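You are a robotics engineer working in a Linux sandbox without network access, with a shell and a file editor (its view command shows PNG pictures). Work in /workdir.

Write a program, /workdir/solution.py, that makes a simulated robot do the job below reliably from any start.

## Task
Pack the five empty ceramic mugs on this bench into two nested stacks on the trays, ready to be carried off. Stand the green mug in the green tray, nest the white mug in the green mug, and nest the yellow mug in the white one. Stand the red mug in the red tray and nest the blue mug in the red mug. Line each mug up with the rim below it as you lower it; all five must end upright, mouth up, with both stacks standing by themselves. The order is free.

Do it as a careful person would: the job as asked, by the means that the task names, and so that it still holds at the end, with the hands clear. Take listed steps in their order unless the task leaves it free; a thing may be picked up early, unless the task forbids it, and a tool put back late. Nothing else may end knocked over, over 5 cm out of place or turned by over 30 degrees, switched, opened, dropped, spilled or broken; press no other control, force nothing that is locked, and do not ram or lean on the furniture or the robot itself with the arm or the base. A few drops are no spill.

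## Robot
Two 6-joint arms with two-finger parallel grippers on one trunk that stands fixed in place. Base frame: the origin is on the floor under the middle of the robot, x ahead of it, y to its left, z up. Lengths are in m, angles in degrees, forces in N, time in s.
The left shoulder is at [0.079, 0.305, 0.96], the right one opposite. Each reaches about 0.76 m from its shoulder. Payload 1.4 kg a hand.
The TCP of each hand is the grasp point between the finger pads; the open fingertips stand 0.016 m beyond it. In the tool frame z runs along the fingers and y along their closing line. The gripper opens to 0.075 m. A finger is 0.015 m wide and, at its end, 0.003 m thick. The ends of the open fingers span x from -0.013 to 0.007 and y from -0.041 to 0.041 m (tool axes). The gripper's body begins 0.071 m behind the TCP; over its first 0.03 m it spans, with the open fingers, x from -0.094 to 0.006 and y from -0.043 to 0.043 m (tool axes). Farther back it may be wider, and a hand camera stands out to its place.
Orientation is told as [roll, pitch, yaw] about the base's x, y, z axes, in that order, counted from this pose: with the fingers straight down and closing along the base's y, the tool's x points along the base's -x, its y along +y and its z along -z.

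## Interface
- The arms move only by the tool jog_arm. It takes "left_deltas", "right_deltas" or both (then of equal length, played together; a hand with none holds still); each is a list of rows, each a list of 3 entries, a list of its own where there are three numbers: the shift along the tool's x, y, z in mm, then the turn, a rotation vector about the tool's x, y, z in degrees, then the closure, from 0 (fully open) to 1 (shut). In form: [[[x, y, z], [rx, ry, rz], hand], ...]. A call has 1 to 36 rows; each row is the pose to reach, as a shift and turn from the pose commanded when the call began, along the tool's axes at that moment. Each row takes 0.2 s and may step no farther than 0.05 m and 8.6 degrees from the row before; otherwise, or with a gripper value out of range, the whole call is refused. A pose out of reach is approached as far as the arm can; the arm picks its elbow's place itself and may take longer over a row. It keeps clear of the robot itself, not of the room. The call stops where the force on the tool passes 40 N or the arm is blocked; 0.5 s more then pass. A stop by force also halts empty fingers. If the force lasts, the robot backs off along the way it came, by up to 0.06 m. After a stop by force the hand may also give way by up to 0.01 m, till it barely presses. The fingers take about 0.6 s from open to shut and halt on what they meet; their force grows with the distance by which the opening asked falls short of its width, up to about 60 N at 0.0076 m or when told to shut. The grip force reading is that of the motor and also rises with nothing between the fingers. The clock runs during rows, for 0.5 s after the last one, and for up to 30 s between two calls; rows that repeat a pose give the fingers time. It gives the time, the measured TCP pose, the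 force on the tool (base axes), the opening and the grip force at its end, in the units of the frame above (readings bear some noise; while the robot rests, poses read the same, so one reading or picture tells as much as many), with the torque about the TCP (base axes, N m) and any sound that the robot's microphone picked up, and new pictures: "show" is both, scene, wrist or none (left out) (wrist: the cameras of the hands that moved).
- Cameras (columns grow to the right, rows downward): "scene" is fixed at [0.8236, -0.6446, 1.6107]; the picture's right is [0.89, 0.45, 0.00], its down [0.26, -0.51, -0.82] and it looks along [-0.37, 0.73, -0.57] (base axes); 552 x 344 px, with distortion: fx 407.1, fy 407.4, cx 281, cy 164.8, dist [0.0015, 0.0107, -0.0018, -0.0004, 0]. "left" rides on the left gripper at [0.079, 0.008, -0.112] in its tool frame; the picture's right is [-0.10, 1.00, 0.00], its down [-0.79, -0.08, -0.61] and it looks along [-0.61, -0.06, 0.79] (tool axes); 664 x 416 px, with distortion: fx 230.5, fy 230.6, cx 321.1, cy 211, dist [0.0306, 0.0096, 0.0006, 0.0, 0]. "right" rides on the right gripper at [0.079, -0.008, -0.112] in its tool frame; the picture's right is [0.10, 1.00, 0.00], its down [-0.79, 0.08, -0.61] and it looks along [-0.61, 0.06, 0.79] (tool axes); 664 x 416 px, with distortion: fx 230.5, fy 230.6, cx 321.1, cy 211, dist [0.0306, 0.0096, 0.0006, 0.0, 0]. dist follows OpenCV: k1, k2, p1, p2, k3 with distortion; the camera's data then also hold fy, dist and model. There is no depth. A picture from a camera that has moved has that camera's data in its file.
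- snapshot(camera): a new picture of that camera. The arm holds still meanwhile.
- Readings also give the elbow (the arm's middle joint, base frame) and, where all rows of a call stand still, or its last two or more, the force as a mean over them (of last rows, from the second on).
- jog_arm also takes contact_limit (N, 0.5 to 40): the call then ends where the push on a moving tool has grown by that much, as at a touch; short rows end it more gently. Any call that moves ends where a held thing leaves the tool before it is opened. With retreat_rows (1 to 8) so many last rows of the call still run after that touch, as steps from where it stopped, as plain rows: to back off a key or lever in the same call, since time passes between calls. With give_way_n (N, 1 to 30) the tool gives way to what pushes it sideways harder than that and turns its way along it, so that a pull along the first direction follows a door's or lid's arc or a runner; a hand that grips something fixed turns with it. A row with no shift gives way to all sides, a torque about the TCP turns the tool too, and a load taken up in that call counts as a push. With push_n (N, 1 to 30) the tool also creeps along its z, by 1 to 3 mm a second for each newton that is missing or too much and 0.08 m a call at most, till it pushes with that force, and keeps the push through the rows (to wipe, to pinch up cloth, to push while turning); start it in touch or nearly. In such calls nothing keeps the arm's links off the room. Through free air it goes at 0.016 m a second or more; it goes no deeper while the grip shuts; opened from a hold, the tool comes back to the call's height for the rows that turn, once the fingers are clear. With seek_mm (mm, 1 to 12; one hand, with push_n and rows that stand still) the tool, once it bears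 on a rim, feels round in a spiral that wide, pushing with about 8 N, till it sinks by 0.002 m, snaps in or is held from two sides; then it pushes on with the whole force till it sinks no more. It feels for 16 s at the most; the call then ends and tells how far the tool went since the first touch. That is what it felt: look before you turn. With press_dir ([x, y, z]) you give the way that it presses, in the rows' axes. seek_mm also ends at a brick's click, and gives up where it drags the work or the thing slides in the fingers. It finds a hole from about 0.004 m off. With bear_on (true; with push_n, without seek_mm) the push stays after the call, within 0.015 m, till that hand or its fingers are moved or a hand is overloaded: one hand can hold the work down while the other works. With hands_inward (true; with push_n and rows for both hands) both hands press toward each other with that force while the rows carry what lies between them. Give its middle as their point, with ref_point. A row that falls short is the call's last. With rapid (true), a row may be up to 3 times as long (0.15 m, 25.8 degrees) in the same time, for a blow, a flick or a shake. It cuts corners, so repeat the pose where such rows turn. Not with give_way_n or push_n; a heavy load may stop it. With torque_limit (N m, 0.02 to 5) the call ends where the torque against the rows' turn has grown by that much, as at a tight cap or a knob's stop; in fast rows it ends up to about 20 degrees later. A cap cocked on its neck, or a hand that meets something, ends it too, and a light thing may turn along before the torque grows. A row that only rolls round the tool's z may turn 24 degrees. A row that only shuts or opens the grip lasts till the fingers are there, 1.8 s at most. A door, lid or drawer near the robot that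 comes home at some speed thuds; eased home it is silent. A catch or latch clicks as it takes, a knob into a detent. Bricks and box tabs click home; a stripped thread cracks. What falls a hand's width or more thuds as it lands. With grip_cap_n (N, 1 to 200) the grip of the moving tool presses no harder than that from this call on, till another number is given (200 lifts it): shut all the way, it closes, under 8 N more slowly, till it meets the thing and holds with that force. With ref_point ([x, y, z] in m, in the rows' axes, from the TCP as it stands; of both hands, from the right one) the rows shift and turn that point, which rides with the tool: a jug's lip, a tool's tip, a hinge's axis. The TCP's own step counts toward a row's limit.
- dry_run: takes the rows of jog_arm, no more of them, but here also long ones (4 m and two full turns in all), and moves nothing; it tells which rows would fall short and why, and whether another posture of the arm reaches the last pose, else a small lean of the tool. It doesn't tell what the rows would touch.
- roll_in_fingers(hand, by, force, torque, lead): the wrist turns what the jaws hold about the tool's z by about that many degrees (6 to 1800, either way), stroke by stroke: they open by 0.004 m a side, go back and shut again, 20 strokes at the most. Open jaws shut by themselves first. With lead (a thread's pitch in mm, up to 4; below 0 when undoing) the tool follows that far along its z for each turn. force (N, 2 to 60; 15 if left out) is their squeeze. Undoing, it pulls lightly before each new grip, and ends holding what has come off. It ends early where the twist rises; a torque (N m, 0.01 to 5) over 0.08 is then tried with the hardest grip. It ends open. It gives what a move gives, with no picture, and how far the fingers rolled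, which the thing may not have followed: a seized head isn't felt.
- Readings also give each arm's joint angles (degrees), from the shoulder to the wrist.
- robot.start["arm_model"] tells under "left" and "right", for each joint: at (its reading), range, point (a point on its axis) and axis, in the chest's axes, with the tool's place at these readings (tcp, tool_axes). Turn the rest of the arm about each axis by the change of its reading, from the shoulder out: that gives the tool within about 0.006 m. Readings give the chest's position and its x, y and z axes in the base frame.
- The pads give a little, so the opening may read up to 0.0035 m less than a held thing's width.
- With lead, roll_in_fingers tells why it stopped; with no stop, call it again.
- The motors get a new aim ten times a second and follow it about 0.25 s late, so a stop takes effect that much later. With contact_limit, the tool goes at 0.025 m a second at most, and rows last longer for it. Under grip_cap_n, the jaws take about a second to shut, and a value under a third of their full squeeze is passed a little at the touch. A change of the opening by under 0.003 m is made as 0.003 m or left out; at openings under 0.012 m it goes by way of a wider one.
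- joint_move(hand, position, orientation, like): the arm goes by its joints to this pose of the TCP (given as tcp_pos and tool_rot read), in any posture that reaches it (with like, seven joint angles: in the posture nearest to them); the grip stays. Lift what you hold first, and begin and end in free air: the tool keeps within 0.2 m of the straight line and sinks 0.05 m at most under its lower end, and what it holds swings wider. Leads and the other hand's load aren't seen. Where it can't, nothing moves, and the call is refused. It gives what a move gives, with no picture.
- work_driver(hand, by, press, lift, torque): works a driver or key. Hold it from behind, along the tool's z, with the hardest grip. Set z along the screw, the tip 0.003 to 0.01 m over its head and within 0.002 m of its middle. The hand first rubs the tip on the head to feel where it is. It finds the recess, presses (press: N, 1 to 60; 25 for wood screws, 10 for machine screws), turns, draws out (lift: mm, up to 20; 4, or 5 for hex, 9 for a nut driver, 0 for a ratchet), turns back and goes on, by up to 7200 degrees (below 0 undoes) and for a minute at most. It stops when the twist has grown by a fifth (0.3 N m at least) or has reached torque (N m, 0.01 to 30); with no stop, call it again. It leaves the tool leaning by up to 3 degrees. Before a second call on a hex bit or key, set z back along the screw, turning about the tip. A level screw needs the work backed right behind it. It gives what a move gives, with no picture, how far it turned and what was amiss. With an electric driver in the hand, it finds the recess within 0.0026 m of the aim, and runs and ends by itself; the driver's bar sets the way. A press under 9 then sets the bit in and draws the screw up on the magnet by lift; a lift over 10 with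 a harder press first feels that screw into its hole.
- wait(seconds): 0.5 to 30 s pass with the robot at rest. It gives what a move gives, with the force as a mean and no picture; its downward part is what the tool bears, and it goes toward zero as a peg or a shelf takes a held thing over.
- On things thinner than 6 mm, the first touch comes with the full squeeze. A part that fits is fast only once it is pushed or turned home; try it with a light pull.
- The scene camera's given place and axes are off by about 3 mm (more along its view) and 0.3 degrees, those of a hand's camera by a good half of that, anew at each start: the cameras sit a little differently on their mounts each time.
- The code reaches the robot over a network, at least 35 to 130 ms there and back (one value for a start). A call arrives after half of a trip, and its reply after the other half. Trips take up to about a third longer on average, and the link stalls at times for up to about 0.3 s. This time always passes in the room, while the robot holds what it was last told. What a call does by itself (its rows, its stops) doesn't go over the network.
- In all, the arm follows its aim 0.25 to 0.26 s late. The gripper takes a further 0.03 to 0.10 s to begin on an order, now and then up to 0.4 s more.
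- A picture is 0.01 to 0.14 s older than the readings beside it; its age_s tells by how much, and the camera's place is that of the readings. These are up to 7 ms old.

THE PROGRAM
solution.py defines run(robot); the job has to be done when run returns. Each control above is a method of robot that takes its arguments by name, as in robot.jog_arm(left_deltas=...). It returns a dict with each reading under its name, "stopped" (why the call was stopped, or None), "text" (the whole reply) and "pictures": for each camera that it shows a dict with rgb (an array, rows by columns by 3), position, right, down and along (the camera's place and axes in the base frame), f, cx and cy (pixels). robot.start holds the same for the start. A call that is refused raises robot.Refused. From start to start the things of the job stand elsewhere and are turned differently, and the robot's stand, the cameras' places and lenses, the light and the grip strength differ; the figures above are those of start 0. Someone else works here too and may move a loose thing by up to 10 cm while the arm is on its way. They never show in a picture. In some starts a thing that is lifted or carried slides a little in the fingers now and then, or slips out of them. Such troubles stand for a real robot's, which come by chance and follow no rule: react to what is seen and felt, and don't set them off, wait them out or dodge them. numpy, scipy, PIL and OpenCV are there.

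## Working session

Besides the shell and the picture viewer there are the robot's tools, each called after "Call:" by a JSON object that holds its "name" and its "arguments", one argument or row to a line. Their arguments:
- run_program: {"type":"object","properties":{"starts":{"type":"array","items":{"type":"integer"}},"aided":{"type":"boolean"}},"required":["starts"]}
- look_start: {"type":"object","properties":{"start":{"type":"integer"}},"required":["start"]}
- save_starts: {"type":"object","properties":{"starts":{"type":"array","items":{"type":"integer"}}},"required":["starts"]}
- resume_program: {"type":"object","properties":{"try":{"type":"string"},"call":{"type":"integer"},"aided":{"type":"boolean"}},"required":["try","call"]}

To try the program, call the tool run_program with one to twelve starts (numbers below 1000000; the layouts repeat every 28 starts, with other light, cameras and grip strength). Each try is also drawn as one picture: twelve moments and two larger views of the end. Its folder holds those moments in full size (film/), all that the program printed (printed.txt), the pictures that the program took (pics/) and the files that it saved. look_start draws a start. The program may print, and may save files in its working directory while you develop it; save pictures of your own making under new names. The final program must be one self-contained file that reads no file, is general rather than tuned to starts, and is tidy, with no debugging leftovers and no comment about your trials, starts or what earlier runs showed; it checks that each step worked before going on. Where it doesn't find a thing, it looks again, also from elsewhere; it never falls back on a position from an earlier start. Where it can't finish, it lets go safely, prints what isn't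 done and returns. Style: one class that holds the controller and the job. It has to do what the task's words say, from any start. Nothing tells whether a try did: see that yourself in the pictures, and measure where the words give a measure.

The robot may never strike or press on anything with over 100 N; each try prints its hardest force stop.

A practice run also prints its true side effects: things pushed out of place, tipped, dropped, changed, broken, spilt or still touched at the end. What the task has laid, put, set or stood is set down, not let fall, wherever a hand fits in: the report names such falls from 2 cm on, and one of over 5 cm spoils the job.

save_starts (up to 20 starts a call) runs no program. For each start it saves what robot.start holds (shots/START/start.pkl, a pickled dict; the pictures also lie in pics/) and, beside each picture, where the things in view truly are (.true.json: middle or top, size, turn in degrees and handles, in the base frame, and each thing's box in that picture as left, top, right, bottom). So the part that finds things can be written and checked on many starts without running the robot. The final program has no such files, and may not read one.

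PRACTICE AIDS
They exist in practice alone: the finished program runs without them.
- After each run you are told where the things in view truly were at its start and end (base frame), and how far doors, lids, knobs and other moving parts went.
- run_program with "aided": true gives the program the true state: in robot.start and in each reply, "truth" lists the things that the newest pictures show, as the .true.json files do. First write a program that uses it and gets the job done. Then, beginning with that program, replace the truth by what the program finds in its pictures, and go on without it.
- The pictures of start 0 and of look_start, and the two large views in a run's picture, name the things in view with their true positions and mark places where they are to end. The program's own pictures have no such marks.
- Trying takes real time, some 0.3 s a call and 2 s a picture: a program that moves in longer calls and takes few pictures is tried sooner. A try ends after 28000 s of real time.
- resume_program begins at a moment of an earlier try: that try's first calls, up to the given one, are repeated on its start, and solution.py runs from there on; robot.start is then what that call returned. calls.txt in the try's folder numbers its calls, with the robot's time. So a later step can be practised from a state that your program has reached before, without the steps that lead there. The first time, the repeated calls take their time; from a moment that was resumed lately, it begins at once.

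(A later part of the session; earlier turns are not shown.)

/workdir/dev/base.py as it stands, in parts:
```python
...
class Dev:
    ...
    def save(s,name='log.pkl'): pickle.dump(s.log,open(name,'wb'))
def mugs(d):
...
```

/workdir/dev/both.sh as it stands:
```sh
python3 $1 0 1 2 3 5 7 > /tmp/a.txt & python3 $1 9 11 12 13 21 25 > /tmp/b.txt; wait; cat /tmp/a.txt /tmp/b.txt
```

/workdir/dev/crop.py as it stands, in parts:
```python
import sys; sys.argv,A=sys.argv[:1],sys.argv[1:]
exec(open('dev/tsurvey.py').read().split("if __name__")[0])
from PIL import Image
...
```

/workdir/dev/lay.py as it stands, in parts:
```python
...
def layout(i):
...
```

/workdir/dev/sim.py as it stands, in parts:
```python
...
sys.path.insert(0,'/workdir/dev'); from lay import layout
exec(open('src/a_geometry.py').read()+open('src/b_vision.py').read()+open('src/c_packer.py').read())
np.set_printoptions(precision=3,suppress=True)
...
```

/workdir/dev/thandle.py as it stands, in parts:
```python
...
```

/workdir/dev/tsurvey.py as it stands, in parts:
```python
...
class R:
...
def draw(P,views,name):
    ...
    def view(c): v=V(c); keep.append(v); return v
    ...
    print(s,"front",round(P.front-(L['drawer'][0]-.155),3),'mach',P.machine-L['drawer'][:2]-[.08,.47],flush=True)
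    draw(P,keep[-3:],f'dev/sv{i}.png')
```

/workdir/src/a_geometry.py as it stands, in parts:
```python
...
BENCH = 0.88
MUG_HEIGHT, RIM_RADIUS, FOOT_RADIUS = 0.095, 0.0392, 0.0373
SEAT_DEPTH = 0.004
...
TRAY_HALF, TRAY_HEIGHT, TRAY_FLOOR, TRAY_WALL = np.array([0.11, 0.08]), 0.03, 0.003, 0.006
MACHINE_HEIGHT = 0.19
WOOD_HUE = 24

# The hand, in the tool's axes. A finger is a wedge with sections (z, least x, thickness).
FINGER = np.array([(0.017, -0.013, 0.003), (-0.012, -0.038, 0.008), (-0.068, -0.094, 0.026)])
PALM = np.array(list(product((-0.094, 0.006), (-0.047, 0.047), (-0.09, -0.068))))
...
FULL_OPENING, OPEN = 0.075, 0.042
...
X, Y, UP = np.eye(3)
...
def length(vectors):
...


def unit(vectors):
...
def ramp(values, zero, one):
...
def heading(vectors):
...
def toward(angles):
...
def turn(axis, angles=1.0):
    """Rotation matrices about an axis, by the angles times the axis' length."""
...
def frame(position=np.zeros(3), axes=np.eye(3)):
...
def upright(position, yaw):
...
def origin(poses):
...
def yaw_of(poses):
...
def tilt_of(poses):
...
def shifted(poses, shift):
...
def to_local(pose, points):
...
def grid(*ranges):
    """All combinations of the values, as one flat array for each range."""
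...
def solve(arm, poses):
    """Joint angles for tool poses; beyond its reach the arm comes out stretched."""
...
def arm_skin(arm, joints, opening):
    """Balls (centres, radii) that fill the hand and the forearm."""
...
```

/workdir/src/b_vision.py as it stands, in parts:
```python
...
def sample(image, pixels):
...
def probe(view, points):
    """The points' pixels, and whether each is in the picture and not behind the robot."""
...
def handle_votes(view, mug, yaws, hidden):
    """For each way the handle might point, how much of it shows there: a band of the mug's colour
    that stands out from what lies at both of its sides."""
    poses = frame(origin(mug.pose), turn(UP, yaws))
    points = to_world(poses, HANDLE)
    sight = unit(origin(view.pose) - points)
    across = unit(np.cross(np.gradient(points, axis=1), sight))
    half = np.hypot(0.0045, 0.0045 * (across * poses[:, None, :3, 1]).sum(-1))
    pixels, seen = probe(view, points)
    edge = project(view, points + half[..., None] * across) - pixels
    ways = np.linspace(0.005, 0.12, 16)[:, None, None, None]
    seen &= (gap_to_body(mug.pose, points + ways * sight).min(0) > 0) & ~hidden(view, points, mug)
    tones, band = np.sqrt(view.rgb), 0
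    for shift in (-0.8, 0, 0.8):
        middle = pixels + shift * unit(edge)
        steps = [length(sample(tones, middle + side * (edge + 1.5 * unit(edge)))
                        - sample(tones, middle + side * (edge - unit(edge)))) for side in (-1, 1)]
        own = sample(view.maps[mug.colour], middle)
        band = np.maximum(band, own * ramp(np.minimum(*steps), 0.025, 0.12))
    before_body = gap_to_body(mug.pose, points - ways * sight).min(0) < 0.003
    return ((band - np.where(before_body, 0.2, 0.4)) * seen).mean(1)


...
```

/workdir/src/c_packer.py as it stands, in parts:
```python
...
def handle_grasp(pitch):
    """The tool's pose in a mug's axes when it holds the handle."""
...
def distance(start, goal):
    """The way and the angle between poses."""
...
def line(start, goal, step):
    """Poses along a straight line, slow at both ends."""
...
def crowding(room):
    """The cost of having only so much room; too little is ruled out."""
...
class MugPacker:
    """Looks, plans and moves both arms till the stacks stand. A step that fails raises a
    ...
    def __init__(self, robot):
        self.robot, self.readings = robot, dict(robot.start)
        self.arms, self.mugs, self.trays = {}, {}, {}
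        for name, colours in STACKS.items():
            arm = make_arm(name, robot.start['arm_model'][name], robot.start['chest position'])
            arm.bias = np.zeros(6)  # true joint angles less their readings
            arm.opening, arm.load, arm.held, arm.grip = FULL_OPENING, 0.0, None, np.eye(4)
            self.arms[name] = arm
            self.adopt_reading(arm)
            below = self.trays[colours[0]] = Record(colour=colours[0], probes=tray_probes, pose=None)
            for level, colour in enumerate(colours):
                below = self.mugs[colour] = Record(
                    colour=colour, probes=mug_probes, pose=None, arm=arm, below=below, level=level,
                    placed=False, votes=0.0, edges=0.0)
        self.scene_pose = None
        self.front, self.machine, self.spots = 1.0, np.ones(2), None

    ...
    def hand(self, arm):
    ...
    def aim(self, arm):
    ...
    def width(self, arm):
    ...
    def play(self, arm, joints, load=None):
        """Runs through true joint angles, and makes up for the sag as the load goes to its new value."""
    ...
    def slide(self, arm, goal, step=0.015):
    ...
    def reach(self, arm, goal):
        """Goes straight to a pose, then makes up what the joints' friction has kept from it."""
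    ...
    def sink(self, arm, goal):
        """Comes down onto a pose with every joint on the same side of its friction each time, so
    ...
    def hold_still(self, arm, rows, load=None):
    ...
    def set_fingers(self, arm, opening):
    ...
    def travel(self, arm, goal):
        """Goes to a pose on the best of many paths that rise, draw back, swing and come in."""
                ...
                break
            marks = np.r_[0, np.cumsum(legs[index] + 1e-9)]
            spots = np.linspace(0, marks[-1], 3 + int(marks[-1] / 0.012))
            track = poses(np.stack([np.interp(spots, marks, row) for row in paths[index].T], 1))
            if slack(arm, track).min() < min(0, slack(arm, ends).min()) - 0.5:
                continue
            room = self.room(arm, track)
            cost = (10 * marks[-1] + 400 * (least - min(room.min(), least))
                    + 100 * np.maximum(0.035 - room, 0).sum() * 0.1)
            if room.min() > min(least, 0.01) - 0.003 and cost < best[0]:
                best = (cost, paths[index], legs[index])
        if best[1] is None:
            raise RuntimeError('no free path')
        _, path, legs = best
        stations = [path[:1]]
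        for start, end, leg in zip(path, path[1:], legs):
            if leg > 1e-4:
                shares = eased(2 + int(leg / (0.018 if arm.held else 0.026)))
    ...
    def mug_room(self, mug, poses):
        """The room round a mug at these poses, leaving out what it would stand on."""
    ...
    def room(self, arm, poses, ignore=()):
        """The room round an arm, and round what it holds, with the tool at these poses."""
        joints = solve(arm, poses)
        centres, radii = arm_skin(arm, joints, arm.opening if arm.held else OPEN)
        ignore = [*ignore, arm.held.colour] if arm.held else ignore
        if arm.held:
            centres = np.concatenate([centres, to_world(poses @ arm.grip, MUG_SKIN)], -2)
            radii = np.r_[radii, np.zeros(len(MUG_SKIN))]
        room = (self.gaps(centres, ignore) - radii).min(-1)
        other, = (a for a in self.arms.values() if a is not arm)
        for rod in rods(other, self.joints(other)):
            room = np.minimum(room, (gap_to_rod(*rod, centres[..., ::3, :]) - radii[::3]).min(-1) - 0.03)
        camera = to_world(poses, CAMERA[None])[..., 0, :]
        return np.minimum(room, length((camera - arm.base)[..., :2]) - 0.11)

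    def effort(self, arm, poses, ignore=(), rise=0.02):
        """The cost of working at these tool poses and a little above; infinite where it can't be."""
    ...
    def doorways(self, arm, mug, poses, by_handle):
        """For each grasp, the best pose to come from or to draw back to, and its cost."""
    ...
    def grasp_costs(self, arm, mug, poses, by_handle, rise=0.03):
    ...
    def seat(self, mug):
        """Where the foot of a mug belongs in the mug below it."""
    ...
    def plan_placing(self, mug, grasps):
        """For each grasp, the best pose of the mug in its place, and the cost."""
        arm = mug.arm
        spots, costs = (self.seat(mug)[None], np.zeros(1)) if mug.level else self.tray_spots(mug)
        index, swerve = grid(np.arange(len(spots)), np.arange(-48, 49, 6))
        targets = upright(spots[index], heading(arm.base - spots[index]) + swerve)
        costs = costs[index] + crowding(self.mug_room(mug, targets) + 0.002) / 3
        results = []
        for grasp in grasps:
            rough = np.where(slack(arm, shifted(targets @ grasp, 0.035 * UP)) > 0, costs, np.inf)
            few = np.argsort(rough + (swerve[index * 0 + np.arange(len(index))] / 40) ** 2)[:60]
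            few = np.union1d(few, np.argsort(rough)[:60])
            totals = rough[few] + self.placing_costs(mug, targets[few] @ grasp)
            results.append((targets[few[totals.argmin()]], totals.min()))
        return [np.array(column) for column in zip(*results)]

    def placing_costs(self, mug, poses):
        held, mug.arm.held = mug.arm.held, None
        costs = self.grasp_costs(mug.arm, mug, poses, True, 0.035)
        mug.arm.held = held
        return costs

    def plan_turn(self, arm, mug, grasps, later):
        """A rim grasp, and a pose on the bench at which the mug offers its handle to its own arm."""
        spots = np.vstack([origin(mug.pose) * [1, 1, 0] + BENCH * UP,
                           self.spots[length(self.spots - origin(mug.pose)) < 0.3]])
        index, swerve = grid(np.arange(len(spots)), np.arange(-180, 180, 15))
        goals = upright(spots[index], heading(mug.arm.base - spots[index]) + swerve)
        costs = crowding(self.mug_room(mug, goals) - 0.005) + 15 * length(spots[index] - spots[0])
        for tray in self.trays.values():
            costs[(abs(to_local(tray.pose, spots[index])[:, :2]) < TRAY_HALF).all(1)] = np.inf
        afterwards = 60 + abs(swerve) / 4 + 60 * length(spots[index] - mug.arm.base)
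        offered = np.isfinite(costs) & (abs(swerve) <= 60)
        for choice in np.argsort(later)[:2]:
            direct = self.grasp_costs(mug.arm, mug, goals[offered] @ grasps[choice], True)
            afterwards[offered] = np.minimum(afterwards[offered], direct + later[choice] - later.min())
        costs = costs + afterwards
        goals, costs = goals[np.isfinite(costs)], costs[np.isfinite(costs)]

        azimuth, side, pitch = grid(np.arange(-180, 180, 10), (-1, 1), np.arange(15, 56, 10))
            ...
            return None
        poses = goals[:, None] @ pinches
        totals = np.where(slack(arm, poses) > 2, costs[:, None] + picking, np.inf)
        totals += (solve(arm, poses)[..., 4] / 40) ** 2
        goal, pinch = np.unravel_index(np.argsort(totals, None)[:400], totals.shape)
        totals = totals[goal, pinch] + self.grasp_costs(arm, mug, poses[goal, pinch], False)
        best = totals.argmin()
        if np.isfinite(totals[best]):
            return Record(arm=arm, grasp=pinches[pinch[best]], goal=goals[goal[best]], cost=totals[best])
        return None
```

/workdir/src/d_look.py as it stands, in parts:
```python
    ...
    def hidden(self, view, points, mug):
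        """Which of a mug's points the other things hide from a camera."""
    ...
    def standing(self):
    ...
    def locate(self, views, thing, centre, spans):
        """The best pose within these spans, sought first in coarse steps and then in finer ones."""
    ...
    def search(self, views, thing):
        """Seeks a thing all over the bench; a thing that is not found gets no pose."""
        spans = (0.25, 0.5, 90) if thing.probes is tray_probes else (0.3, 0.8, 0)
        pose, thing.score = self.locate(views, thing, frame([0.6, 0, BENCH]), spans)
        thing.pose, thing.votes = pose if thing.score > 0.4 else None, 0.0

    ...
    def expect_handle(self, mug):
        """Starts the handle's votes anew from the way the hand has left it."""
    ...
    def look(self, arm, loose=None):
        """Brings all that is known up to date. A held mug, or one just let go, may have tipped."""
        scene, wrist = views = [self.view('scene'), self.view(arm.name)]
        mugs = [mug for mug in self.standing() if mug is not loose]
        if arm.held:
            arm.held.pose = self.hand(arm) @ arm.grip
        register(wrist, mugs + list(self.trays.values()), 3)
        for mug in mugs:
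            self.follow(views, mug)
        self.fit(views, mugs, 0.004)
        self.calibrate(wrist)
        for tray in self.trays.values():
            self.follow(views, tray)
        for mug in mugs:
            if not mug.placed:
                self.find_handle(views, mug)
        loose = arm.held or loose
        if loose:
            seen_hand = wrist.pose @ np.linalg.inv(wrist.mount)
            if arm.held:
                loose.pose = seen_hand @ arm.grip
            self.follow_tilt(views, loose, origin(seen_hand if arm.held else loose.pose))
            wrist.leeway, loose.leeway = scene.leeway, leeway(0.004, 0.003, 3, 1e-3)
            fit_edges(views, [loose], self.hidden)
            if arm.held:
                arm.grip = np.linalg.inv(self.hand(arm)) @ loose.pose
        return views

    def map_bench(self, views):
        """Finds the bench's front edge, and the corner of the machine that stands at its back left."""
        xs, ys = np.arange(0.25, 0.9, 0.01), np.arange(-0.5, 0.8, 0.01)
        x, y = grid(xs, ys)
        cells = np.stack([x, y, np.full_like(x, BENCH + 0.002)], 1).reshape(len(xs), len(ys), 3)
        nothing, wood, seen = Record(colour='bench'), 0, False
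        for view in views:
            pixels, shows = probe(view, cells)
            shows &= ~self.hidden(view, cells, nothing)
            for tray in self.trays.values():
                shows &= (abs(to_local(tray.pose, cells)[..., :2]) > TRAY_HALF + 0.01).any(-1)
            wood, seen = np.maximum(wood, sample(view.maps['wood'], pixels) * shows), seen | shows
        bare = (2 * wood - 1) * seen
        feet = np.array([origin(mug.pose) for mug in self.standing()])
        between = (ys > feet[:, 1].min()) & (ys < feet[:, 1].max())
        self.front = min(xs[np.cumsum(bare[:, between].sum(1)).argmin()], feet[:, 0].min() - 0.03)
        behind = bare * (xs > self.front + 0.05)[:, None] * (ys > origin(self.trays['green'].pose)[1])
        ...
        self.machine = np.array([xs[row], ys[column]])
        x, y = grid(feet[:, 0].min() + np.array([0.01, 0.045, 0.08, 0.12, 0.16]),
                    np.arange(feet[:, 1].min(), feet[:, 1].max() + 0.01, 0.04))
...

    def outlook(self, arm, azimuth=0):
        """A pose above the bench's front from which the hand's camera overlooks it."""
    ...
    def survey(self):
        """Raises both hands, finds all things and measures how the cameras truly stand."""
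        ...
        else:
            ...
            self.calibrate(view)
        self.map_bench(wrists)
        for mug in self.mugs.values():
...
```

View /workdir/dev/s.png

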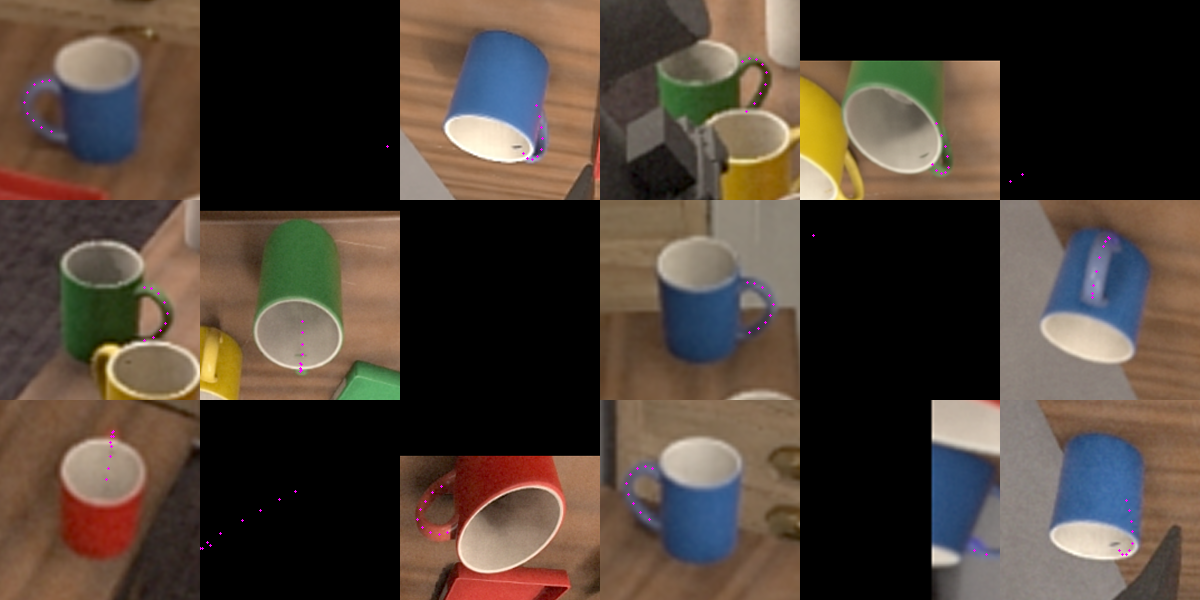

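```bash
cd /workdir; python3 - <<'EOF'
p='src/b_vision.py'; s=open(p).read()
a=s.index("    tones, band = np.sqrt"); b=s.index("    before_body = ")
s=s[:a]+'''    tones, paint, band = np.sqrt(view.rgb), unit(np.sqrt(PAINTS[mug.colour])), 0
    for shift in (-0.8, 0, 0.8):
        middle = pixels + shift * unit(edge)
        inner, outer = (np.array([sample(tones, middle + side * (edge + out * unit(edge)))
                                  for side in (-1, 1)]) for out in (-1.5, 2))
        tinted = (length(unit(outer) - paint) - length(unit(inner) - paint)).min(0)
        own = np.maximum(sample(view.maps[mug.colour], middle), ramp(tinted, 0.015, 0.07))
        band = np.maximum(band, own * ramp(length(outer - inner).min(0), 0.025, 0.12))
'''+s[b:]
open(p,'w').write(s)
p='src/a_geometry.py'; s=open(p).read()
s=s.replace("WOOD_HUE = 24\n","""WOOD_HUE = 24
PAINTS = {'red': (0.8, 0.1, 0.08), 'yellow': (0.85, 0.7, 0.05), 'green': (0.15, 0.5, 0.15),
          'blue': (0.15, 0.3, 0.7), 'white': (0.8, 0.76, 0.72)}
"""); open(p,'w').write(s)
EOF
python3 dev/thandle.py
```

```text
 0 g    1 m 0.23 ( 0.1  0.0  0.0) w    0 m 0.31 ( 0.0  0.4  0.0) y    2 m 1.41 ( 0.4  0.4  0.4) r    1 m 1.11 ( 0.5  0.6  0.0) b    1 m 1.34 ( 0.2  0.6  0.5) 
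 1 g    1 m 1.29 ( 0.5  0.5  0.0) w   -1 m 0.87 ( 0.3  0.3  0.0) y    0 m 1.16 ( 0.4  0.2  0.4) r    0 m 0.67 ( 0.5  0.4  0.1) b    3 m 0.49 ( 0.0  0.0  0.4) 
11 g    3 m 0.68 ( 0.0  0.6 -0.0) w    0 m 1.04 ( 0.3  0.5  0.0) y    0 m 0.75 ( 0.5  0.3 -0.0) r   -0 m 0.30 (-0.1  0.0  0.4) b   -2 m 0.73 ( 0.6  0.0  0.2) 
12 g   -3 m 0.79 ( 0.7  0.5  0.0) w   -0 m 0.74 ( 0.3  0.6  0.0) y   -1 m 1.63 ( 0.6  0.7  0.6) r    2 m 0.87 ( 0.8  0.6  0.0) b    2 m 0.48 ( 0.0  0.0  0.5) 
13 g   -1 m 0.82 ( 0.5  0.2  0.0) w    2 m 1.48 ( 0.6  0.6  0.0) y    0 m 0.91 ( 0.1  0.4  0.4) r   -1 m 0.28 (-0.0  0.0  0.2) b    0 m 1.37 ( 0.6  0.5  0.2) 
 2 g   -1 m 1.07 ( 0.2 -0.0  0.6) w   -0 m 0.68 ( 0.2  0.0  0.3) y    1 m 1.94 ( 0.6  0.6  0.7) r   -1 m 1.48 ( 0.7  0.5  0.5) b   -1 m 0.96 ( 0.6  0.0  0.5) 
21 g   -2 m 1.00 ( 0.4  0.3  0.4) w    1 m 1.12 ( 0.6  0.6  0.0) y    0 m 1.10 ( 0.5  0.4  0.3) r   -2 m 1.02 ( 0.3  0.0  0.4) b   -1 m 0.79 ( 0.6  0.2 -0.0) 
25 g    0 m 0.35 ( 0.1  0.2  0.0) w    0 m 0.37 ( 0.2  0.6  0.0) y    0 m 0.93 ( 0.5  0.4  0.4) r    3 m 0.55 ( 0.0  0.4  0.2) b   -1 m 1.01 ( 0.6  0.1  0.0) 
 3 g    1 m 0.15 ( 0.0  0.1  0.0) w   -4 m 1.10 ( 0.7  0.6  0.0) y    3 m 0.86 ( 0.5  0.5  0.2) r   -2 m 0.94 ( 0.8  0.0  0.6) b    0 m 1.54 ( 0.2  0.5  0.6) 
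 5 g   -3 m 1.17 ( 0.7  0.2  0.5) w   -2 m 1.30 ( 0.6  0.3  0.6) y   -1 m 1.04 ( 0.6 -0.0  0.6) r   -0 m 1.01 ( 0.6  0.0  0.5) b   -2 m 1.62 ( 0.5  0.6  0.6) 
 7 g   -1 m 0.85 ( 0.4  0.4  0.0) w   -3 m 1.77 ( 0.4  0.6  0.7) y   -1 m 0.54 ( 0.0  0.0  0.6) r    1 m 0.55 ( 0.1  0.0  0.5) b    2 m 0.67 ( 0.6  0.5  0.0) 
 9 g   -1 m 0.63 ( 0.5  0.2  0.0) w   -0 m 0.83 ( 0.6  0.3  0.0) y   -1 m 1.09 ( 0.4  0.2  0.3) r   -2 m 0.96 ( 0.3  0.0  0.5) b   -1 m 1.26 ( 0.6  0.0  0.6) 
[2. 2. 3. 3. 3. 3. 3. 3. 3. 4.] [0.146 0.231 0.285 0.301 0.31  0.346 0.37  0.478 0.491 0.539]
```

```bash
cd /workdir; python3 - <<'EOF'
p='src/d_look.py'; s=open(p).read()
a=s.index("        nothing, wood, seen ="); b=s.index("        x, y = grid(feet[:, 0].min() +")
s=s[:a]+'''        taken = np.zeros(cells.shape[:2], bool)
        for tray in self.trays.values():
            taken |= (abs(to_local(tray.pose, cells)[..., :2]) < TRAY_HALF).all(-1)
        wood, seen = [], []
        for view in views:
            pixels, shows = probe(view, cells)
            seen.append(shows & ~taken & ~self.hidden(view, cells, Record(colour='bench')))
            wood.append(sample(view.maps['wood'], pixels) * seen[-1])
        wood, seen = np.array(wood), np.array(seen)
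        feet = np.array([origin(mug.pose) for mug in self.standing()])
        between = (ys > feet[:, 1].min()) & (ys < feet[:, 1].max())
        rows = (wood - 0.75 * seen)[..., between].sum((0, 2)) + 0.1
        self.front = min(xs[np.cumsum(rows).argmin()], feet[:, 0].min() - 0.03)
        free = np.where(seen.any(0), 2 * wood.max(0) - 1, 2.0 * taken - 0.3)
        free[xs < self.front + 0.05] = 1
        corners = free[::-1, ::-1].cumsum(0).cumsum(1)[::-1, ::-1]
        corners[:, ys < origin(self.trays['green'].pose)[1]] = np.inf
        row, column = np.unravel_index(corners.argmin(), corners.shape)
        self.machine = np.array([xs[row], ys[column]])
        self.dbg = free
'''+s[b:]
s=s.replace("self.map_bench(wrists)","self.map_bench(views)")
s=s.replace('''        spans = (0.25, 0.5, 90) if thing.probes is tray_probes else (0.3, 0.8, 0)
        pose, thing.score = self.locate(views, thing, frame([0.6, 0, BENCH]), spans)
''','''        middle, spans = (0.65, (0.2, 0.45, 90)) if thing.probes is tray_probes else (0.55, (0.23, 0.7, 0))
        pose, thing.score = self.locate(views, thing, frame([middle, 0, BENCH]), spans)
''')
open(p,'w').write(s)
p='dev/tsurvey.py'; s=open(p).read()
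s=s.replace("    draw(P,keep","    cv2.imwrite(f'/tmp/free{i}.png',cv2.resize(np.clip(P.dbg[::-1,::-1]*100+128,0,255).astype(np.uint8),None,fx=2.5,fy=2.5,interpolation=0))\n    draw(P,keep"); open(p,'w').write(s)
EOF
bash dev/both.sh dev/tsurvey.py; python3 dev/lay.py | awk '{print $1,$3,$4}' | tr '\n' ';'; python3 - <<'EOF'
import sys; sys.path.insert(0,'dev'); from lay import *
A=np.array([[m[0][:2] for m in layout(i)['mugs']] for i in range(28)]); print('\nmugs',A.min(0).round(2).tolist(),A.max(0).round(2).tolist())
for k in('green','red'): B=np.array([[*layout(i)[k][0][:2],layout(i)[k][1]] for i in range(28)]); print(k,B.min(0),B.max(0))
from PIL import Image
I=[np.pad(np.array(Image.open(f'/tmp/free{i}.png')),3) for i in (0,1,2,3,5,7,9,11,12,13,21,25)]
Image.fromarray(np.vstack([np.hstack(I[j:j+4]) for j in(0,4,8)])).save('dev/s.png')
EOF
```

```text
0 n3 33s w:1,-5/-0° s0.9 e80 | g:2,-6/-2° s1.6 e94 | y:0,-5/-1° s2.1 e162 | r:2,-4/1° s2.6 e181 | b:1,-3/1° s2.5 e169 | Tg:3,2/0° s1.3 Tr:2,-5/0° s2.1  front -0.02 mach [ 0.075 -0.025]
1 n3 24s w:-5,-0/-1° s1.1 e79 | g:-7,3/1° s1.0 e64 | y:-4,3/0° s2.5 e167 | r:-4,2/-0° s1.7 e129 | b:-5,3/3° s2.5 e191 | Tg:-4,1/1° s1.6 Tr:-4,-1/0° s1.9  front 0.006 mach [ 0.015 -0.015]
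2 n3 22s w:-2,-1/0° s1.7 e141 | g:-2,-1/-1° s2.6 e168 | y:-3,2/1° s2.5 e177 | r:-2,5/-1° s2.2 e154 | b:-3,5/-1° s1.9 e137 | Tg:-3,-1/0° s1.7 Tr:-3,0/-0° s1.6  front -0.03 mach [ 0.095 -0.015]
3 n3 22s w:-4,-11/-4° s1.5 e106 | g:-2,-7/-2° s0.7 e58 | y:-2,-8/3° s1.5 e108 | r:-3,-8/-2° s2.6 e202 | b:-3,-4/-0° s2.2 e145 | Tg:-3,-8/-1° s1.9 Tr:-3,-8/0° s2.7  front -0.02 mach [0.045 0.035]
5 n3 23s w:-2,-5/-2° s1.0 e105 | g:-2,-3/-3° s1.6 e155 | y:-1,-3/-4° s2.5 e169 | r:-1,-2/0° s1.5 e131 | b:-2,-1/-2° s2.4 e165 | Tg:-2,3/-0° s1.5 Tr:-0,0/0° s1.7  front -0.02 mach [ 0.075 -0.025]
7 n3 25s w:7,-3/-3° s2.2 e119 | g:8,1/2° s1.4 e67 | y:9,0/-4° s1.9 e121 | r:6,3/1° s1.8 e127 | b:10,3/-1° s2.4 e170 | Tg:9,-5/-0° s1.8 Tr:12,0/-1° s1.7  front -0.03 mach [ 0.025 -0.015]
9 n3 32s w:4,-1/0° s1.7 e110 | g:3,1/2° s1.5 e61 | y:5,0/-1° s1.3 e75 | r:3,1/-2° s2.1 e141 | b:2,2/-1° s1.8 e130 | Tg:6,2/-1° s1.9 Tr:8,-1/-0° s2.0  front -0.03 mach [ 0.025 -0.015]
11 n3 25s w:4,0/-0° s0.9 e82 | g:3,3/3° s1.5 e142 | y:3,3/-0° s1.9 e133 | r:2,3/0° s2.0 e130 | b:1,5/1° s1.9 e141 | Tg:2,-3/0° s1.6 Tr:1,-1/-1° s2.2  front -0.03 mach [0.135 0.165]
12 n3 22s w:0,3/0° s0.6 e81 | g:1,6/-3° s2.1 e178 | y:0,7/-1° s2.7 e173 | r:2,8/2° s2.7 e220 | b:3,7/-1° s1.8 e139 | Tg:1,4/1° s1.6 Tr:2,3/1° s2.2  front -0.02 mach [ 0.075 -0.025]
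13 n3 22s w:-0,-0/2° s1.5 e100 | g:1,1/-1° s1.4 e62 | y:1,1/-0° s1.6 e142 | r:0,-0/-1° s1.5 e100 | b:-0,1/-0° s2.9 e209 | Tg:1,-2/-0° s1.8 Tr:1,-1/-0° s2.1  front -0.02 mach [0.065 0.065]
21 n3 23s w:-4,1/1° s1.6 e102 | g:-3,2/-2° s1.1 e67 | y:-2,2/0° s2.4 e162 | r:-2,1/1° s1.8 e117 | b:-1,3/-1° s1.9 e140 | Tg:-1,-0/1° s1.6 Tr:-3,1/0° s2.2  front -0.03 mach [ 0.015 -0.015]
25 n3 22s w:-10,-9/3° s1.3 e106 | g:-7,-8/-0° s1.9 e137 | y:-4,-8/0° s2.0 e164 | r:-4,-7/-0° s2.2 e147 | b:-2,-7/-1° s1.9 e131 | Tg:-5,-9/-0° s1.2 Tr:-5,-6/0° s2.8  front 0.033 mach [ 0.015 -0.025]
0 [0.555 0.025];1 [ 0.555;2 [ 0.655;3 [0.505 0.075];4 [ 0.555;5 [ 0.555;6 [ 0.505;7 [ 0.555;8 [ 0.555;9 [ 0.505;10 [ 0.555;11 [ 0.555;12 [ 0.655;13 [ 0.505;14 [ 0.555;15 [0.505 0.075];16 [ 0.505;17 [0.555 0.025];18 [ 0.555;19 [0.555 0.025];20 [ 0.555;21 [ 0.505;22 [ 0.555;23 [ 0.555;24 [ 0.555;25 [ 0.505;26 [ 0.555;27 [0.555 0.025];
mugs [[0.45, 0.21], [0.38, 0.01], [0.4, -0.11], [0.38, -0.26], [0.44, -0.47]] [[0.62, 0.57], [0.55, 0.32], [0.64, 0.17], [0.59, -0.0], [0.69, -0.16]]
green [ 5.95e-01  3.00e-02 -1.72e+02] [  0.806   0.371 179.   ]
red [   0.6     -0.271 -178.   ] [7.88e-01 7.30e-02 1.78e+02]
```

View /workdir/dev/s.png

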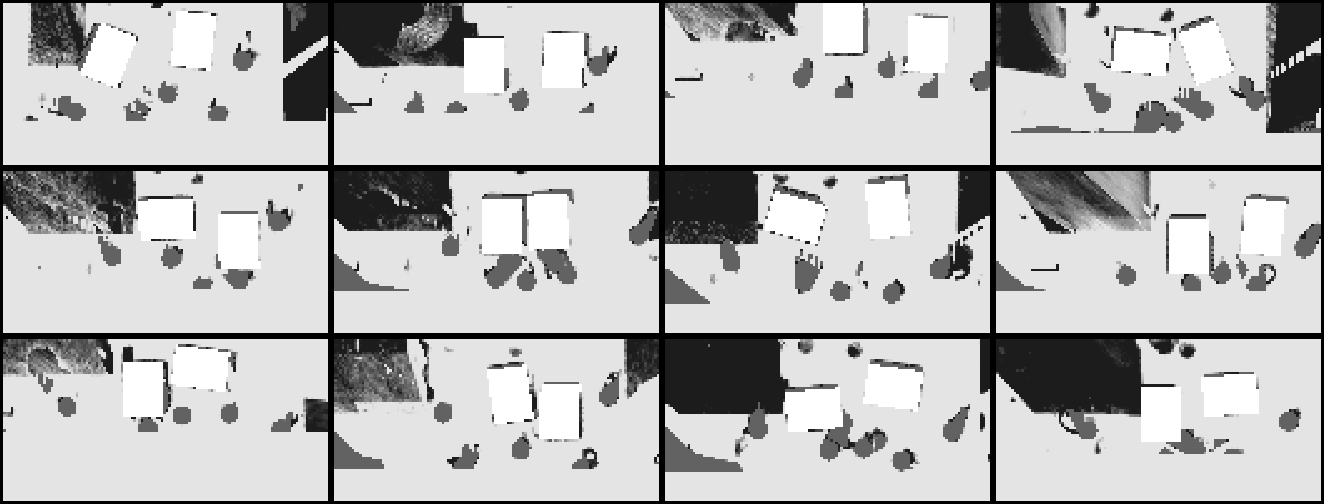

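```bash
cd /workdir; python3 - <<'EOF'
p='src/d_look.py'; s=open(p).read()
a=s.index("        wood, seen = [], []"); b=s.index("        corners = free[::-1")
s=s[:a]+'''        feet = np.array([origin(mug.pose) for mug in self.standing()])
        between = (ys > feet[:, 1].min()) & (ys < feet[:, 1].max())
        rows, free = 0.1, 2.0 * taken - 0.3
        for view in views:
            pixels, seen = probe(view, cells)
            seen &= ~taken & ~self.hidden(view, cells, Record(colour='bench'))
            wood, light = sample(view.maps['wood'], pixels), sample(view.rgb, pixels)[..., 0]
            rows = rows + ((wood - 0.75) * seen)[:, between].sum(1)
            if view.arm and (seen * wood > 0.5).any():
                # The machine's glossy face mirrors the wood, but darkly.
                usual = np.median(light[seen * wood > 0.5])
                free += seen * (2 * wood * ramp(light / usual, 0.5, 0.7) - 1)
        self.front = min(xs[np.cumsum(rows).argmin()], feet[:, 0].min() - 0.06)
        free[xs < self.front + 0.05] = 1
'''+s[b:]
open(p,'w').write(s)
EOF
bash dev/both.sh dev/tsurvey.py | awk '{print $1,$(NF-5),$(NF-4),$(NF-3),$(NF-2),$(NF-1),$NF}'; python3 - <<'EOF'
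import numpy as np
from PIL import Image
I=[np.pad(np.array(Image.open(f'/tmp/free{i}.png')),3) for i in (0,1,2,3,5,7,9,11,12,13,21,25)]
Image.fromarray(np.vstack([np.hstack(I[j:j+4]) for j in(0,4,8)])).save('dev/s.png')
EOF
```

```text
0 front -0.037 mach [ 0.015 -0.035]
1 front -0.024 mach [ 0.005 -0.015]
2 front -0.03 mach [ 0.005 -0.025]
3 front -0.031 mach [ 0.005 -0.035]
5 front -0.028 mach [ 0.005 -0.035]
7 front -0.03 mach [ 0.015 -0.025]
9 front -0.03 mach [ 0.015 -0.025]
11 front -0.03 mach [ 0.015 -0.015]
12 front -0.026 mach [ 0.005 -0.035]
13 front -0.032 mach [ 0.015 -0.035]
21 front -0.03 mach [ 0.005 -0.025]
25 front 0.003 mach [ 0.005 -0.035]
```

View /workdir/dev/s.png

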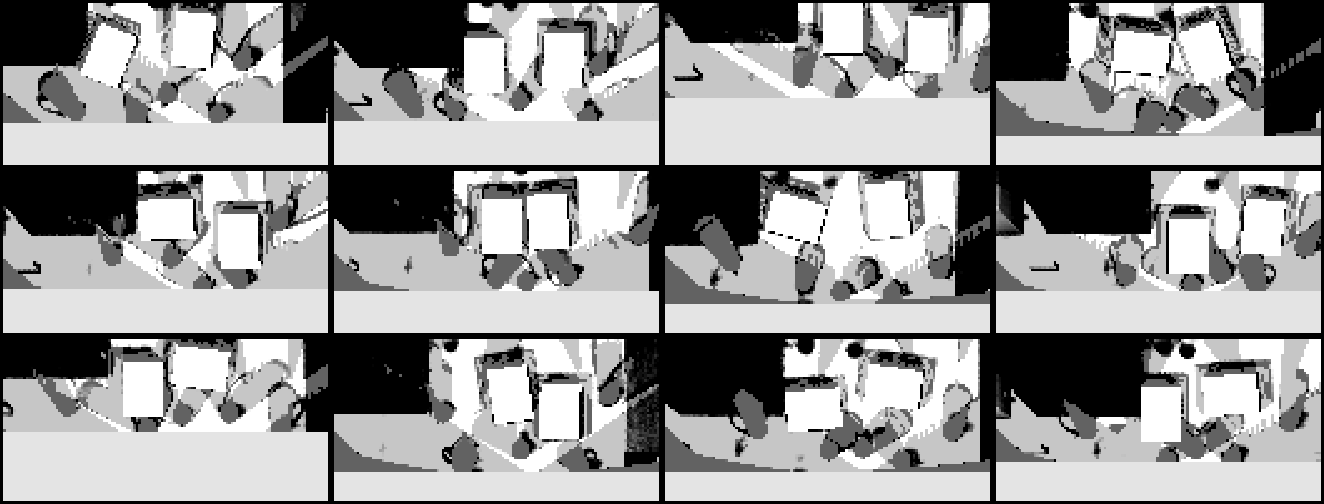

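```bash
cd /workdir; sed -i '/self.dbg = free/d' src/d_look.py; sed -i "/cv2.imwrite(f'\/tmp\/free/d" dev/tsurvey.py; python3 - <<'EOF'
p='src/c_packer.py'; s=open(p).read()
s=s.replace("swerve[index * 0 + np.arange(len(index))] / 40","swerve / 40")
s=s.replace('''            totals = rough[few] + self.placing_costs(mug, targets[few] @ grasp)''','''            totals = rough[few] + self.grasp_costs(arm, mug, targets[few] @ grasp, True, 0.035)''')
a=s.index("    def placing_costs("); b=s.index("    def plan_turn(")
s=s[:a]+'''    def bench_costs(self, mug, goals):
        """The cost of standing a mug at these poses on the bench, outside the trays."""
        spots = origin(goals)
        costs = crowding(self.mug_room(mug, goals) - 0.005) + 15 * length(spots - origin(mug.pose))
        for tray in self.trays.values():
            costs[(abs(to_local(tray.pose, spots)[:, :2]) < TRAY_HALF).all(1)] = np.inf
        return np.where(spots[:, 0] > self.front + 0.055, costs, np.inf)

'''+s[b:]
s=s.replace('''        costs = crowding(self.mug_room(mug, goals) - 0.005) + 15 * length(spots[index] - spots[0])
        for tray in self.trays.values():
            costs[(abs(to_local(tray.pose, spots[index])[:, :2]) < TRAY_HALF).all(1)] = np.inf
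''','''        costs = self.bench_costs(mug, goals)
''')
s=s.replace("goal=goals[goal[best]], cost=totals[best])","goal=goals[goal[best]], by_handle=False)")
# the held mug counts only on a path
s=s.replace('''        """The room round an arm, and round what it holds, with the tool at these poses."""
        joints = solve(arm, poses)
        centres, radii = arm_skin(arm, joints, arm.opening if arm.held else OPEN)
        ignore = [*ignore, arm.held.colour] if arm.held else ignore
        if arm.held:
            centres''','''        """The room round an arm, and round what it holds unless that is ignored, at these poses."""
        laden = arm.held and arm.held.colour not in ignore
        centres, radii = arm_skin(arm, solve(arm, poses), self.width(arm) if laden else OPEN)
        if laden:
            ignore = [*ignore, arm.held.colour]
            centres''')
s=s.replace('''            if room.min() > min(least''','''            if arm.held:
                cost += 30 * np.maximum(self.front + 0.07 - origin(track @ arm.grip)[:, 0], 0).sum()
            if room.min() > min(least''')
s=s.replace("+ 100 * np.maximum(0.035 - room, 0).sum() * 0.1)","+ 10 * np.maximum(0.035 - room, 0).sum())")
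s=s.replace("placed=False, votes=0.0, edges=0.0)","placed=False, turns=0, votes=0.0, edges=0.0)")
s+='''
    def plan(self, mug):
        """A mug's next carry: by the handle to its place if that is easy, else a turn by the rim."""
        pitches = np.arange(45, 86, 5)
        grasps = handle_grasp(pitches)
        goals, later = self.plan_placing(mug, grasps)
        later = later + ((pitches - 57) / 8) ** 2
        if not np.isfinite(later).any():
            raise RuntimeError('its place cannot be reached')
        totals = later + self.grasp_costs(mug.arm, mug, mug.pose @ grasps, True)
        best = totals.argmin()
        if totals[best] > later.min() + 22 + 20 * mug.turns:
            for arm in sorted(self.arms.values(), key=lambda arm: arm is not mug.arm):
                plan = self.plan_turn(arm, mug, grasps, later)
                if plan:
                    return plan
        if not np.isfinite(totals[best]):
            raise RuntimeError('there is no room to take it')
        return Record(arm=mug.arm, grasp=grasps[best], goal=goals[best], by_handle=True)

'''
open(p,'w').write(s)
EOF
cat > src/e_job.py <<'EOF'

    # ------------------------------------------------------------ handling

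    def rest(self, arm):
        if distance(self.aim(arm), self.outlook(arm))[0] > 0.04:
            self.travel(arm, self.outlook(arm))

    def tool_for(self, arm, pose, height=0.0):
        """The tool's pose that brings the held mug to a pose, or that high above it."""
        return shifted(pose, height * UP) @ np.linalg.inv(arm.grip)

    def draw_back(self, arm, mug, by_handle):
        self.set_fingers(arm, OPEN)
        arm.held = None
        self.slide(arm, self.doorways(arm, mug, self.aim(arm)[None], by_handle)[0][0], 0.01)

    def approach(self, mug):
        """Brings the open fingers round the mug, following it if it is moved; gives the plan."""
        for _ in range(5):
            plan = self.plan(mug)
            arm, expected = plan.arm, mug.pose
            for other in self.arms.values():
                if other is not arm:
                    self.rest(other)
            self.travel(arm, self.doorways(arm, mug, (expected @ plan.grasp)[None], plan.by_handle)[0][0])
            self.look(arm)
            way, angle = distance(expected, mug.pose)
            expected = mug.pose
            cost = self.effort(arm, (expected @ plan.grasp)[None], [mug.colour])[0]
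            if way > 0.012 or angle > 12 or not np.isfinite(cost):
                continue
            self.reach(arm, expected @ plan.grasp)
            self.look(arm)
            way, angle = distance(self.hand(arm), mug.pose @ plan.grasp)
            if way < 0.012 and angle < 15:
                if way > 0.004:
                    self.reach(arm, mug.pose @ plan.grasp)
                return plan
            self.draw_back(arm, mug, plan.by_handle)
        raise RuntimeError('the hand does not get to it')

    def lift(self, arm, height):
        poses = line(self.aim(arm), shifted(self.aim(arm), height * UP), 0.006)
        self.play(arm, solve(arm, poses), 1.0)

    def pick(self, mug, plan):
        arm = plan.arm
        self.set_fingers(arm, 0.0)
        least, most = (0.009, 0.017) if plan.by_handle else (0.002, 0.011)
        if not least < self.width(arm) < most:
            self.draw_back(arm, mug, plan.by_handle)
            raise RuntimeError('the fingers did not close on it')
        arm.held, arm.by_handle = mug, plan.by_handle
        arm.grip = np.linalg.inv(self.hand(arm)) @ mug.pose
        self.lift(arm, 0.025)
        self.look(arm)

    def lower(self, arm, depth):
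        """Lowers the held mug onto what lies that far below it, and lets that take its weight."""
        self.slide(arm, shifted(self.aim(arm), -(depth + 0.002) * UP), 0.004)
        self.hold_still(arm, 7, 0.0)

    def let_go(self, arm):
        mug = arm.held
        self.draw_back(arm, mug, arm.by_handle)
        self.expect_handle(mug)
        return mug

    def set_down(self, arm, goal):
        self.reach(arm, self.tool_for(arm, goal, 0.008))
        self.lower(arm, origin(self.hand(arm) @ arm.grip)[2] - origin(goal)[2] + 0.002)
        arm.held.pose = upright(origin(goal) * [1, 1, 0] + min(origin(goal)[2], BENCH + TRAY_FLOOR) * UP,
                                yaw_of(goal))
        self.let_go(arm)
        self.look(arm)

    def put_aside(self, arm):
        """Stands a held mug on a free spot of the bench, as upright as the hand can bring it."""
        mug = arm.held
        spots = np.vstack([origin(mug.pose) * [1, 1, 0] + BENCH * UP, self.spots])
        index, swerve, lean = grid(np.arange(len(spots)), (-25, 0, 25), np.arange(-30, 31, 6))
        swing = heading(spots[index] - arm.base) - heading(origin(mug.pose) - arm.base) + swerve
        goals = upright(spots[index] + FOOT_RADIUS * np.sin(np.radians(abs(lean)))[:, None] * UP,
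                        yaw_of(mug.pose) + swing) @ frame(axes=turn(arm.grip[1, :3], lean))
        costs = self.bench_costs(mug, goals) + (lean / 4) ** 2
        goals, costs = goals[np.isfinite(costs)], costs[np.isfinite(costs)]
        costs += self.grasp_costs(arm, mug, self.tool_for(arm, goals), arm.by_handle)
        if not np.isfinite(costs).any():
            raise RuntimeError('there is no free spot for it')
        self.travel(arm, self.tool_for(arm, goals[costs.argmin()], 0.025))
        self.set_down(arm, goals[costs.argmin()])

    def carry(self, arm, find_goal, height):
        """Brings the held mug above its goal, anew if it slides or the goal is moved on the way."""
        goal = find_goal()
        for _ in range(4):
            self.travel(arm, self.tool_for(arm, goal, height))
            self.look(arm)
            goal = find_goal()
            way, angle = distance(shifted(goal, height * UP), arm.held.pose)
            if way < 0.02 and tilt_of(arm.held.pose) < 8:
                return goal
        raise RuntimeError('it does not hold still in the fingers')

    def bench_goal(self, arm, goal):
        if not np.isfinite(self.effort(arm, self.tool_for(arm, goal)[None], [arm.held.colour]) +
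                           crowding(self.mug_room(arm.held, goal[None])))[0]:
            raise RuntimeError('it cannot be set down as planned')
        return goal

    def place_goal(self, arm):
        goals, costs = self.plan_placing(arm.held, np.linalg.inv(arm.grip)[None])
        if not np.isfinite(costs[0]):
            raise RuntimeError('it cannot be brought to its place as it is held')
        return goals[0]

    def misfit(self, mug):
        """How far a mug is beside and above its seat, and how much it leans."""
        miss = origin(mug.pose) - self.seat(mug)
        return length(miss[:2]), miss[2], tilt_of(mug.pose)

    def line_up(self, arm, yaw, nudge):
        """Hovers the held mug just above the rim below it, till the pictures show it centred."""
        mug = arm.held
        for gap in (0.012, 0.004, 0.004, 0.004, 0.004, 0.004, 0.004):
            goal = upright(self.seat(mug) + nudge, yaw)
            if not np.isfinite(self.effort(arm, self.tool_for(arm, goal)[None], [mug.colour]))[0]:
                raise RuntimeError('it has slid too far in the fingers')
            self.sink(arm, self.tool_for(arm, goal, SEAT_DEPTH + gap))
            self.look(arm)
            miss = origin(mug.pose) - self.seat(mug) - nudge
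            if length(miss[:2]) < 0.001 and miss[2] < SEAT_DEPTH + 0.008 and tilt_of(mug.pose) < 1.5:
                break
        return miss[2]

    def nest(self, arm, yaw):
        mug = arm.held
        for nudge in (0, 0, 0.002, -0.002):
            self.lower(arm, self.line_up(arm, yaw, nudge * toward(yaw)))
            self.look(arm)
            beside, above, lean = self.misfit(mug)
            if beside < 0.0035 and above < 0.002 and lean < 4:
                self.let_go(arm)
                self.look(arm, mug)
                return
            self.lift(arm, 0.025)
            self.look(arm)
        raise RuntimeError('it does not sink into the mug below')

    def in_place(self, mug):
        if mug.level:
            beside, above, lean = self.misfit(mug)
            return beside < 0.0045 and abs(above) < 0.004 and lean < 5
        return (abs(to_local(mug.below.pose, origin(mug.pose))[:2]) < TRAY_HALF - FOOT_RADIUS).all()

    # ------------------------------------------------------------ the job

    def advance(self, mug):
        """Carries a mug once: into its place, or to where it offers its handle."""
        plan = self.approach(mug)
        arm = plan.arm
        self.pick(mug, plan)
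        if not plan.by_handle:
            self.set_down(arm, self.carry(arm, lambda: self.bench_goal(arm, plan.goal), 0.025))
            mug.turns += 1
            return
        goal = self.carry(arm, lambda: self.place_goal(arm), 0.03 if mug.level else 0.045)
        if mug.level:
            self.nest(arm, yaw_of(goal))
        else:
            self.set_down(arm, goal)
        mug.placed = self.in_place(mug)

    def run(self):
        self.survey()
        for _ in range(20):
            waiting = [mug for name in ('right', 'left') for mug in self.mugs.values()
                       if mug.arm.name == name and not mug.placed]
            if not waiting:
                break
            self.advance(waiting[0])
        for arm in self.arms.values():
            self.rest(arm)


def run(robot):
    MugPacker(robot).run()
EOF
cat > dev/hook_log.py <<'EOF'


# ---- development logging
import pickle,copy,traceback,time as _t
np.set_printoptions(precision=1,suppress=True,linewidth=200)
LOG=open('log.txt','w'); LOOKS=[]; STATE=Record(n=0,reps=[],depth=0,pics=0)
def say(*a): print(*a,file=LOG,flush=True)
class Spy:
    def __init__(s,r): s.r=r; s.start=r.start; s.Refused=r.Refused
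    def __getattr__(s,k):
        def call(**kw):
            rep=getattr(s.r,k)(**kw); STATE.n+=1; STATE.clock=rep.get('clock')
            if k=='snapshot': STATE.reps.append((STATE.n,kw['camera'],{**rep,'pictures':{c:{a:b for a,b in p.items() if a!='rgb'} for c,p in rep['pictures'].items()}}))
            if rep.get('stopped'): say('   STOP',STATE.n,rep['stopped'])
            return rep
        return call
def true_mugs(reps):
    return [t for n,c,r in reps for t in r.get('truth',[]) if t['name']=='mug']
def wrap_method(name,brief=None):
    f=getattr(MugPacker,name)
    def g(self,*a,**k):
        say(f'{STATE.n:3} '+' '*STATE.depth+name,brief(self,*a) if brief else ''); STATE.depth+=1
        try: return f(self,*a,**k)
        except RuntimeError as e: say('    '+' '*STATE.depth+'! '+name,e); raise
        finally: STATE.depth-=1
    setattr(MugPacker,name,g)
def wrap_look(name):
    f=getattr(MugPacker,name)
    def g(self,*a,**k):
        before=pickle.dumps({k:v for k,v in plain(self).items()}); STATE.reps=[]; old={c:m.pose for c,m in self.mugs.items()}; t=_t.process_time()
        try: return f(self,*a,**k)
        finally:
            args=[getattr(x,'name',None) or getattr(x,'colour',None) or x for x in a]
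            LOOKS.append(dict(name=name,args=args,before=before,after=pickle.dumps(plain(self)),reps=STATE.reps))
            s=f'{STATE.n:3} '+' '*STATE.depth+f'{name}#{len(LOOKS)-1} {_t.process_time()-t:.0f}s'
            for c,m in self.mugs.items():
                if m.pose is not None and old[c] is not None:
                    w,an=distance(old[c],m.pose)
                    if w>.003 or an>5: s+=f' {c}~{1000*w:.0f}mm/{an:.0f}°'
            for arm in self.arms.values():
                if arm.held: m=arm.held; s+=f' held w{1000*self.width(arm):.1f} tilt{tilt_of(m.pose):.1f} z{1000*(origin(m.pose)[2]-BENCH):.0f} e{m.edges:.0f} pitch{180-tilt_of(np.linalg.inv(arm.grip)):.0f}'
            for m in self.mugs.values():
                if m.level and not m.placed and m.pose is not None and m.below.pose is not None and length(origin(m.pose)-self.seat(m))<.05: s+=f' {m.colour}-seat {1000*(origin(m.pose)-self.seat(m))} t{tilt_of(m.pose):.1f}'
            say(s)
    setattr(MugPacker,name,g)
def plain(self):
    D={k:v for k,v in vars(self).items() if k not in('robot','readings') and not callable(v)}
    D['readings']={k:v for k,v in self.readings.items() if k not in('pictures','text','truth')}
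    keep={}
    for t in [*self.mugs.values(),*self.trays.values()]: keep[id(t)]=t.probes; t.probes=t.probes.__name__
    D=copy.deepcopy(D)
    for t in [*self.mugs.values(),*self.trays.values()]: t.probes=keep[id(t)]
    return D
for n in('look','survey'): wrap_look(n)
wrap_method('advance',lambda s,m:m.colour)
wrap_method('pick',lambda s,m,p:f"{p.arm.name} {'handle' if p.by_handle else 'rim'} pitch {180-tilt_of(p.grasp):.0f} at {origin(m.pose)[:2]*100} yaw {yaw_of(m.pose):.0f} to {origin(p.goal)[:2]*100} yaw {yaw_of(p.goal):.0f}")
for n in('set_down','put_aside','nest','lower','let_go','recover','stand_up','put_back'):
    if hasattr(MugPacker,n): wrap_method(n)
def run(robot):
    t=_t.time()
    try: MugPacker(Spy(robot)).run()
    except Exception: say(traceback.format_exc()); print(traceback.format_exc()[-600:])
    finally: say('end',STATE.n,STATE.clock,f'{_t.time()-t:.0f}s'); pickle.dump(LOOKS,open('looks.pkl','wb'))
EOF
cat > dev/build.sh <<'EOF'
cd /workdir; cat src/a_geometry.py <(printf '\n\n') src/b_vision.py <(printf '\n\n') src/c_packer.py src/d_look.py src/e_job.py $1 > solution.py; python3 -c "import ast;ast.parse(open('solution.py').read())"
EOF
python3 - <<'EOF'
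for f in('a_geometry','b_vision','c_packer','d_look','e_job'):
    p=f'/workdir/src/{f}.py'; s=open(p).read().rstrip('\n')+'\n'
    if f=='c_packer': s+='\n'
    open(p,'w').write(s)
EOF
bash dev/build.sh dev/hook_log.py
```

```text
(no output)
```

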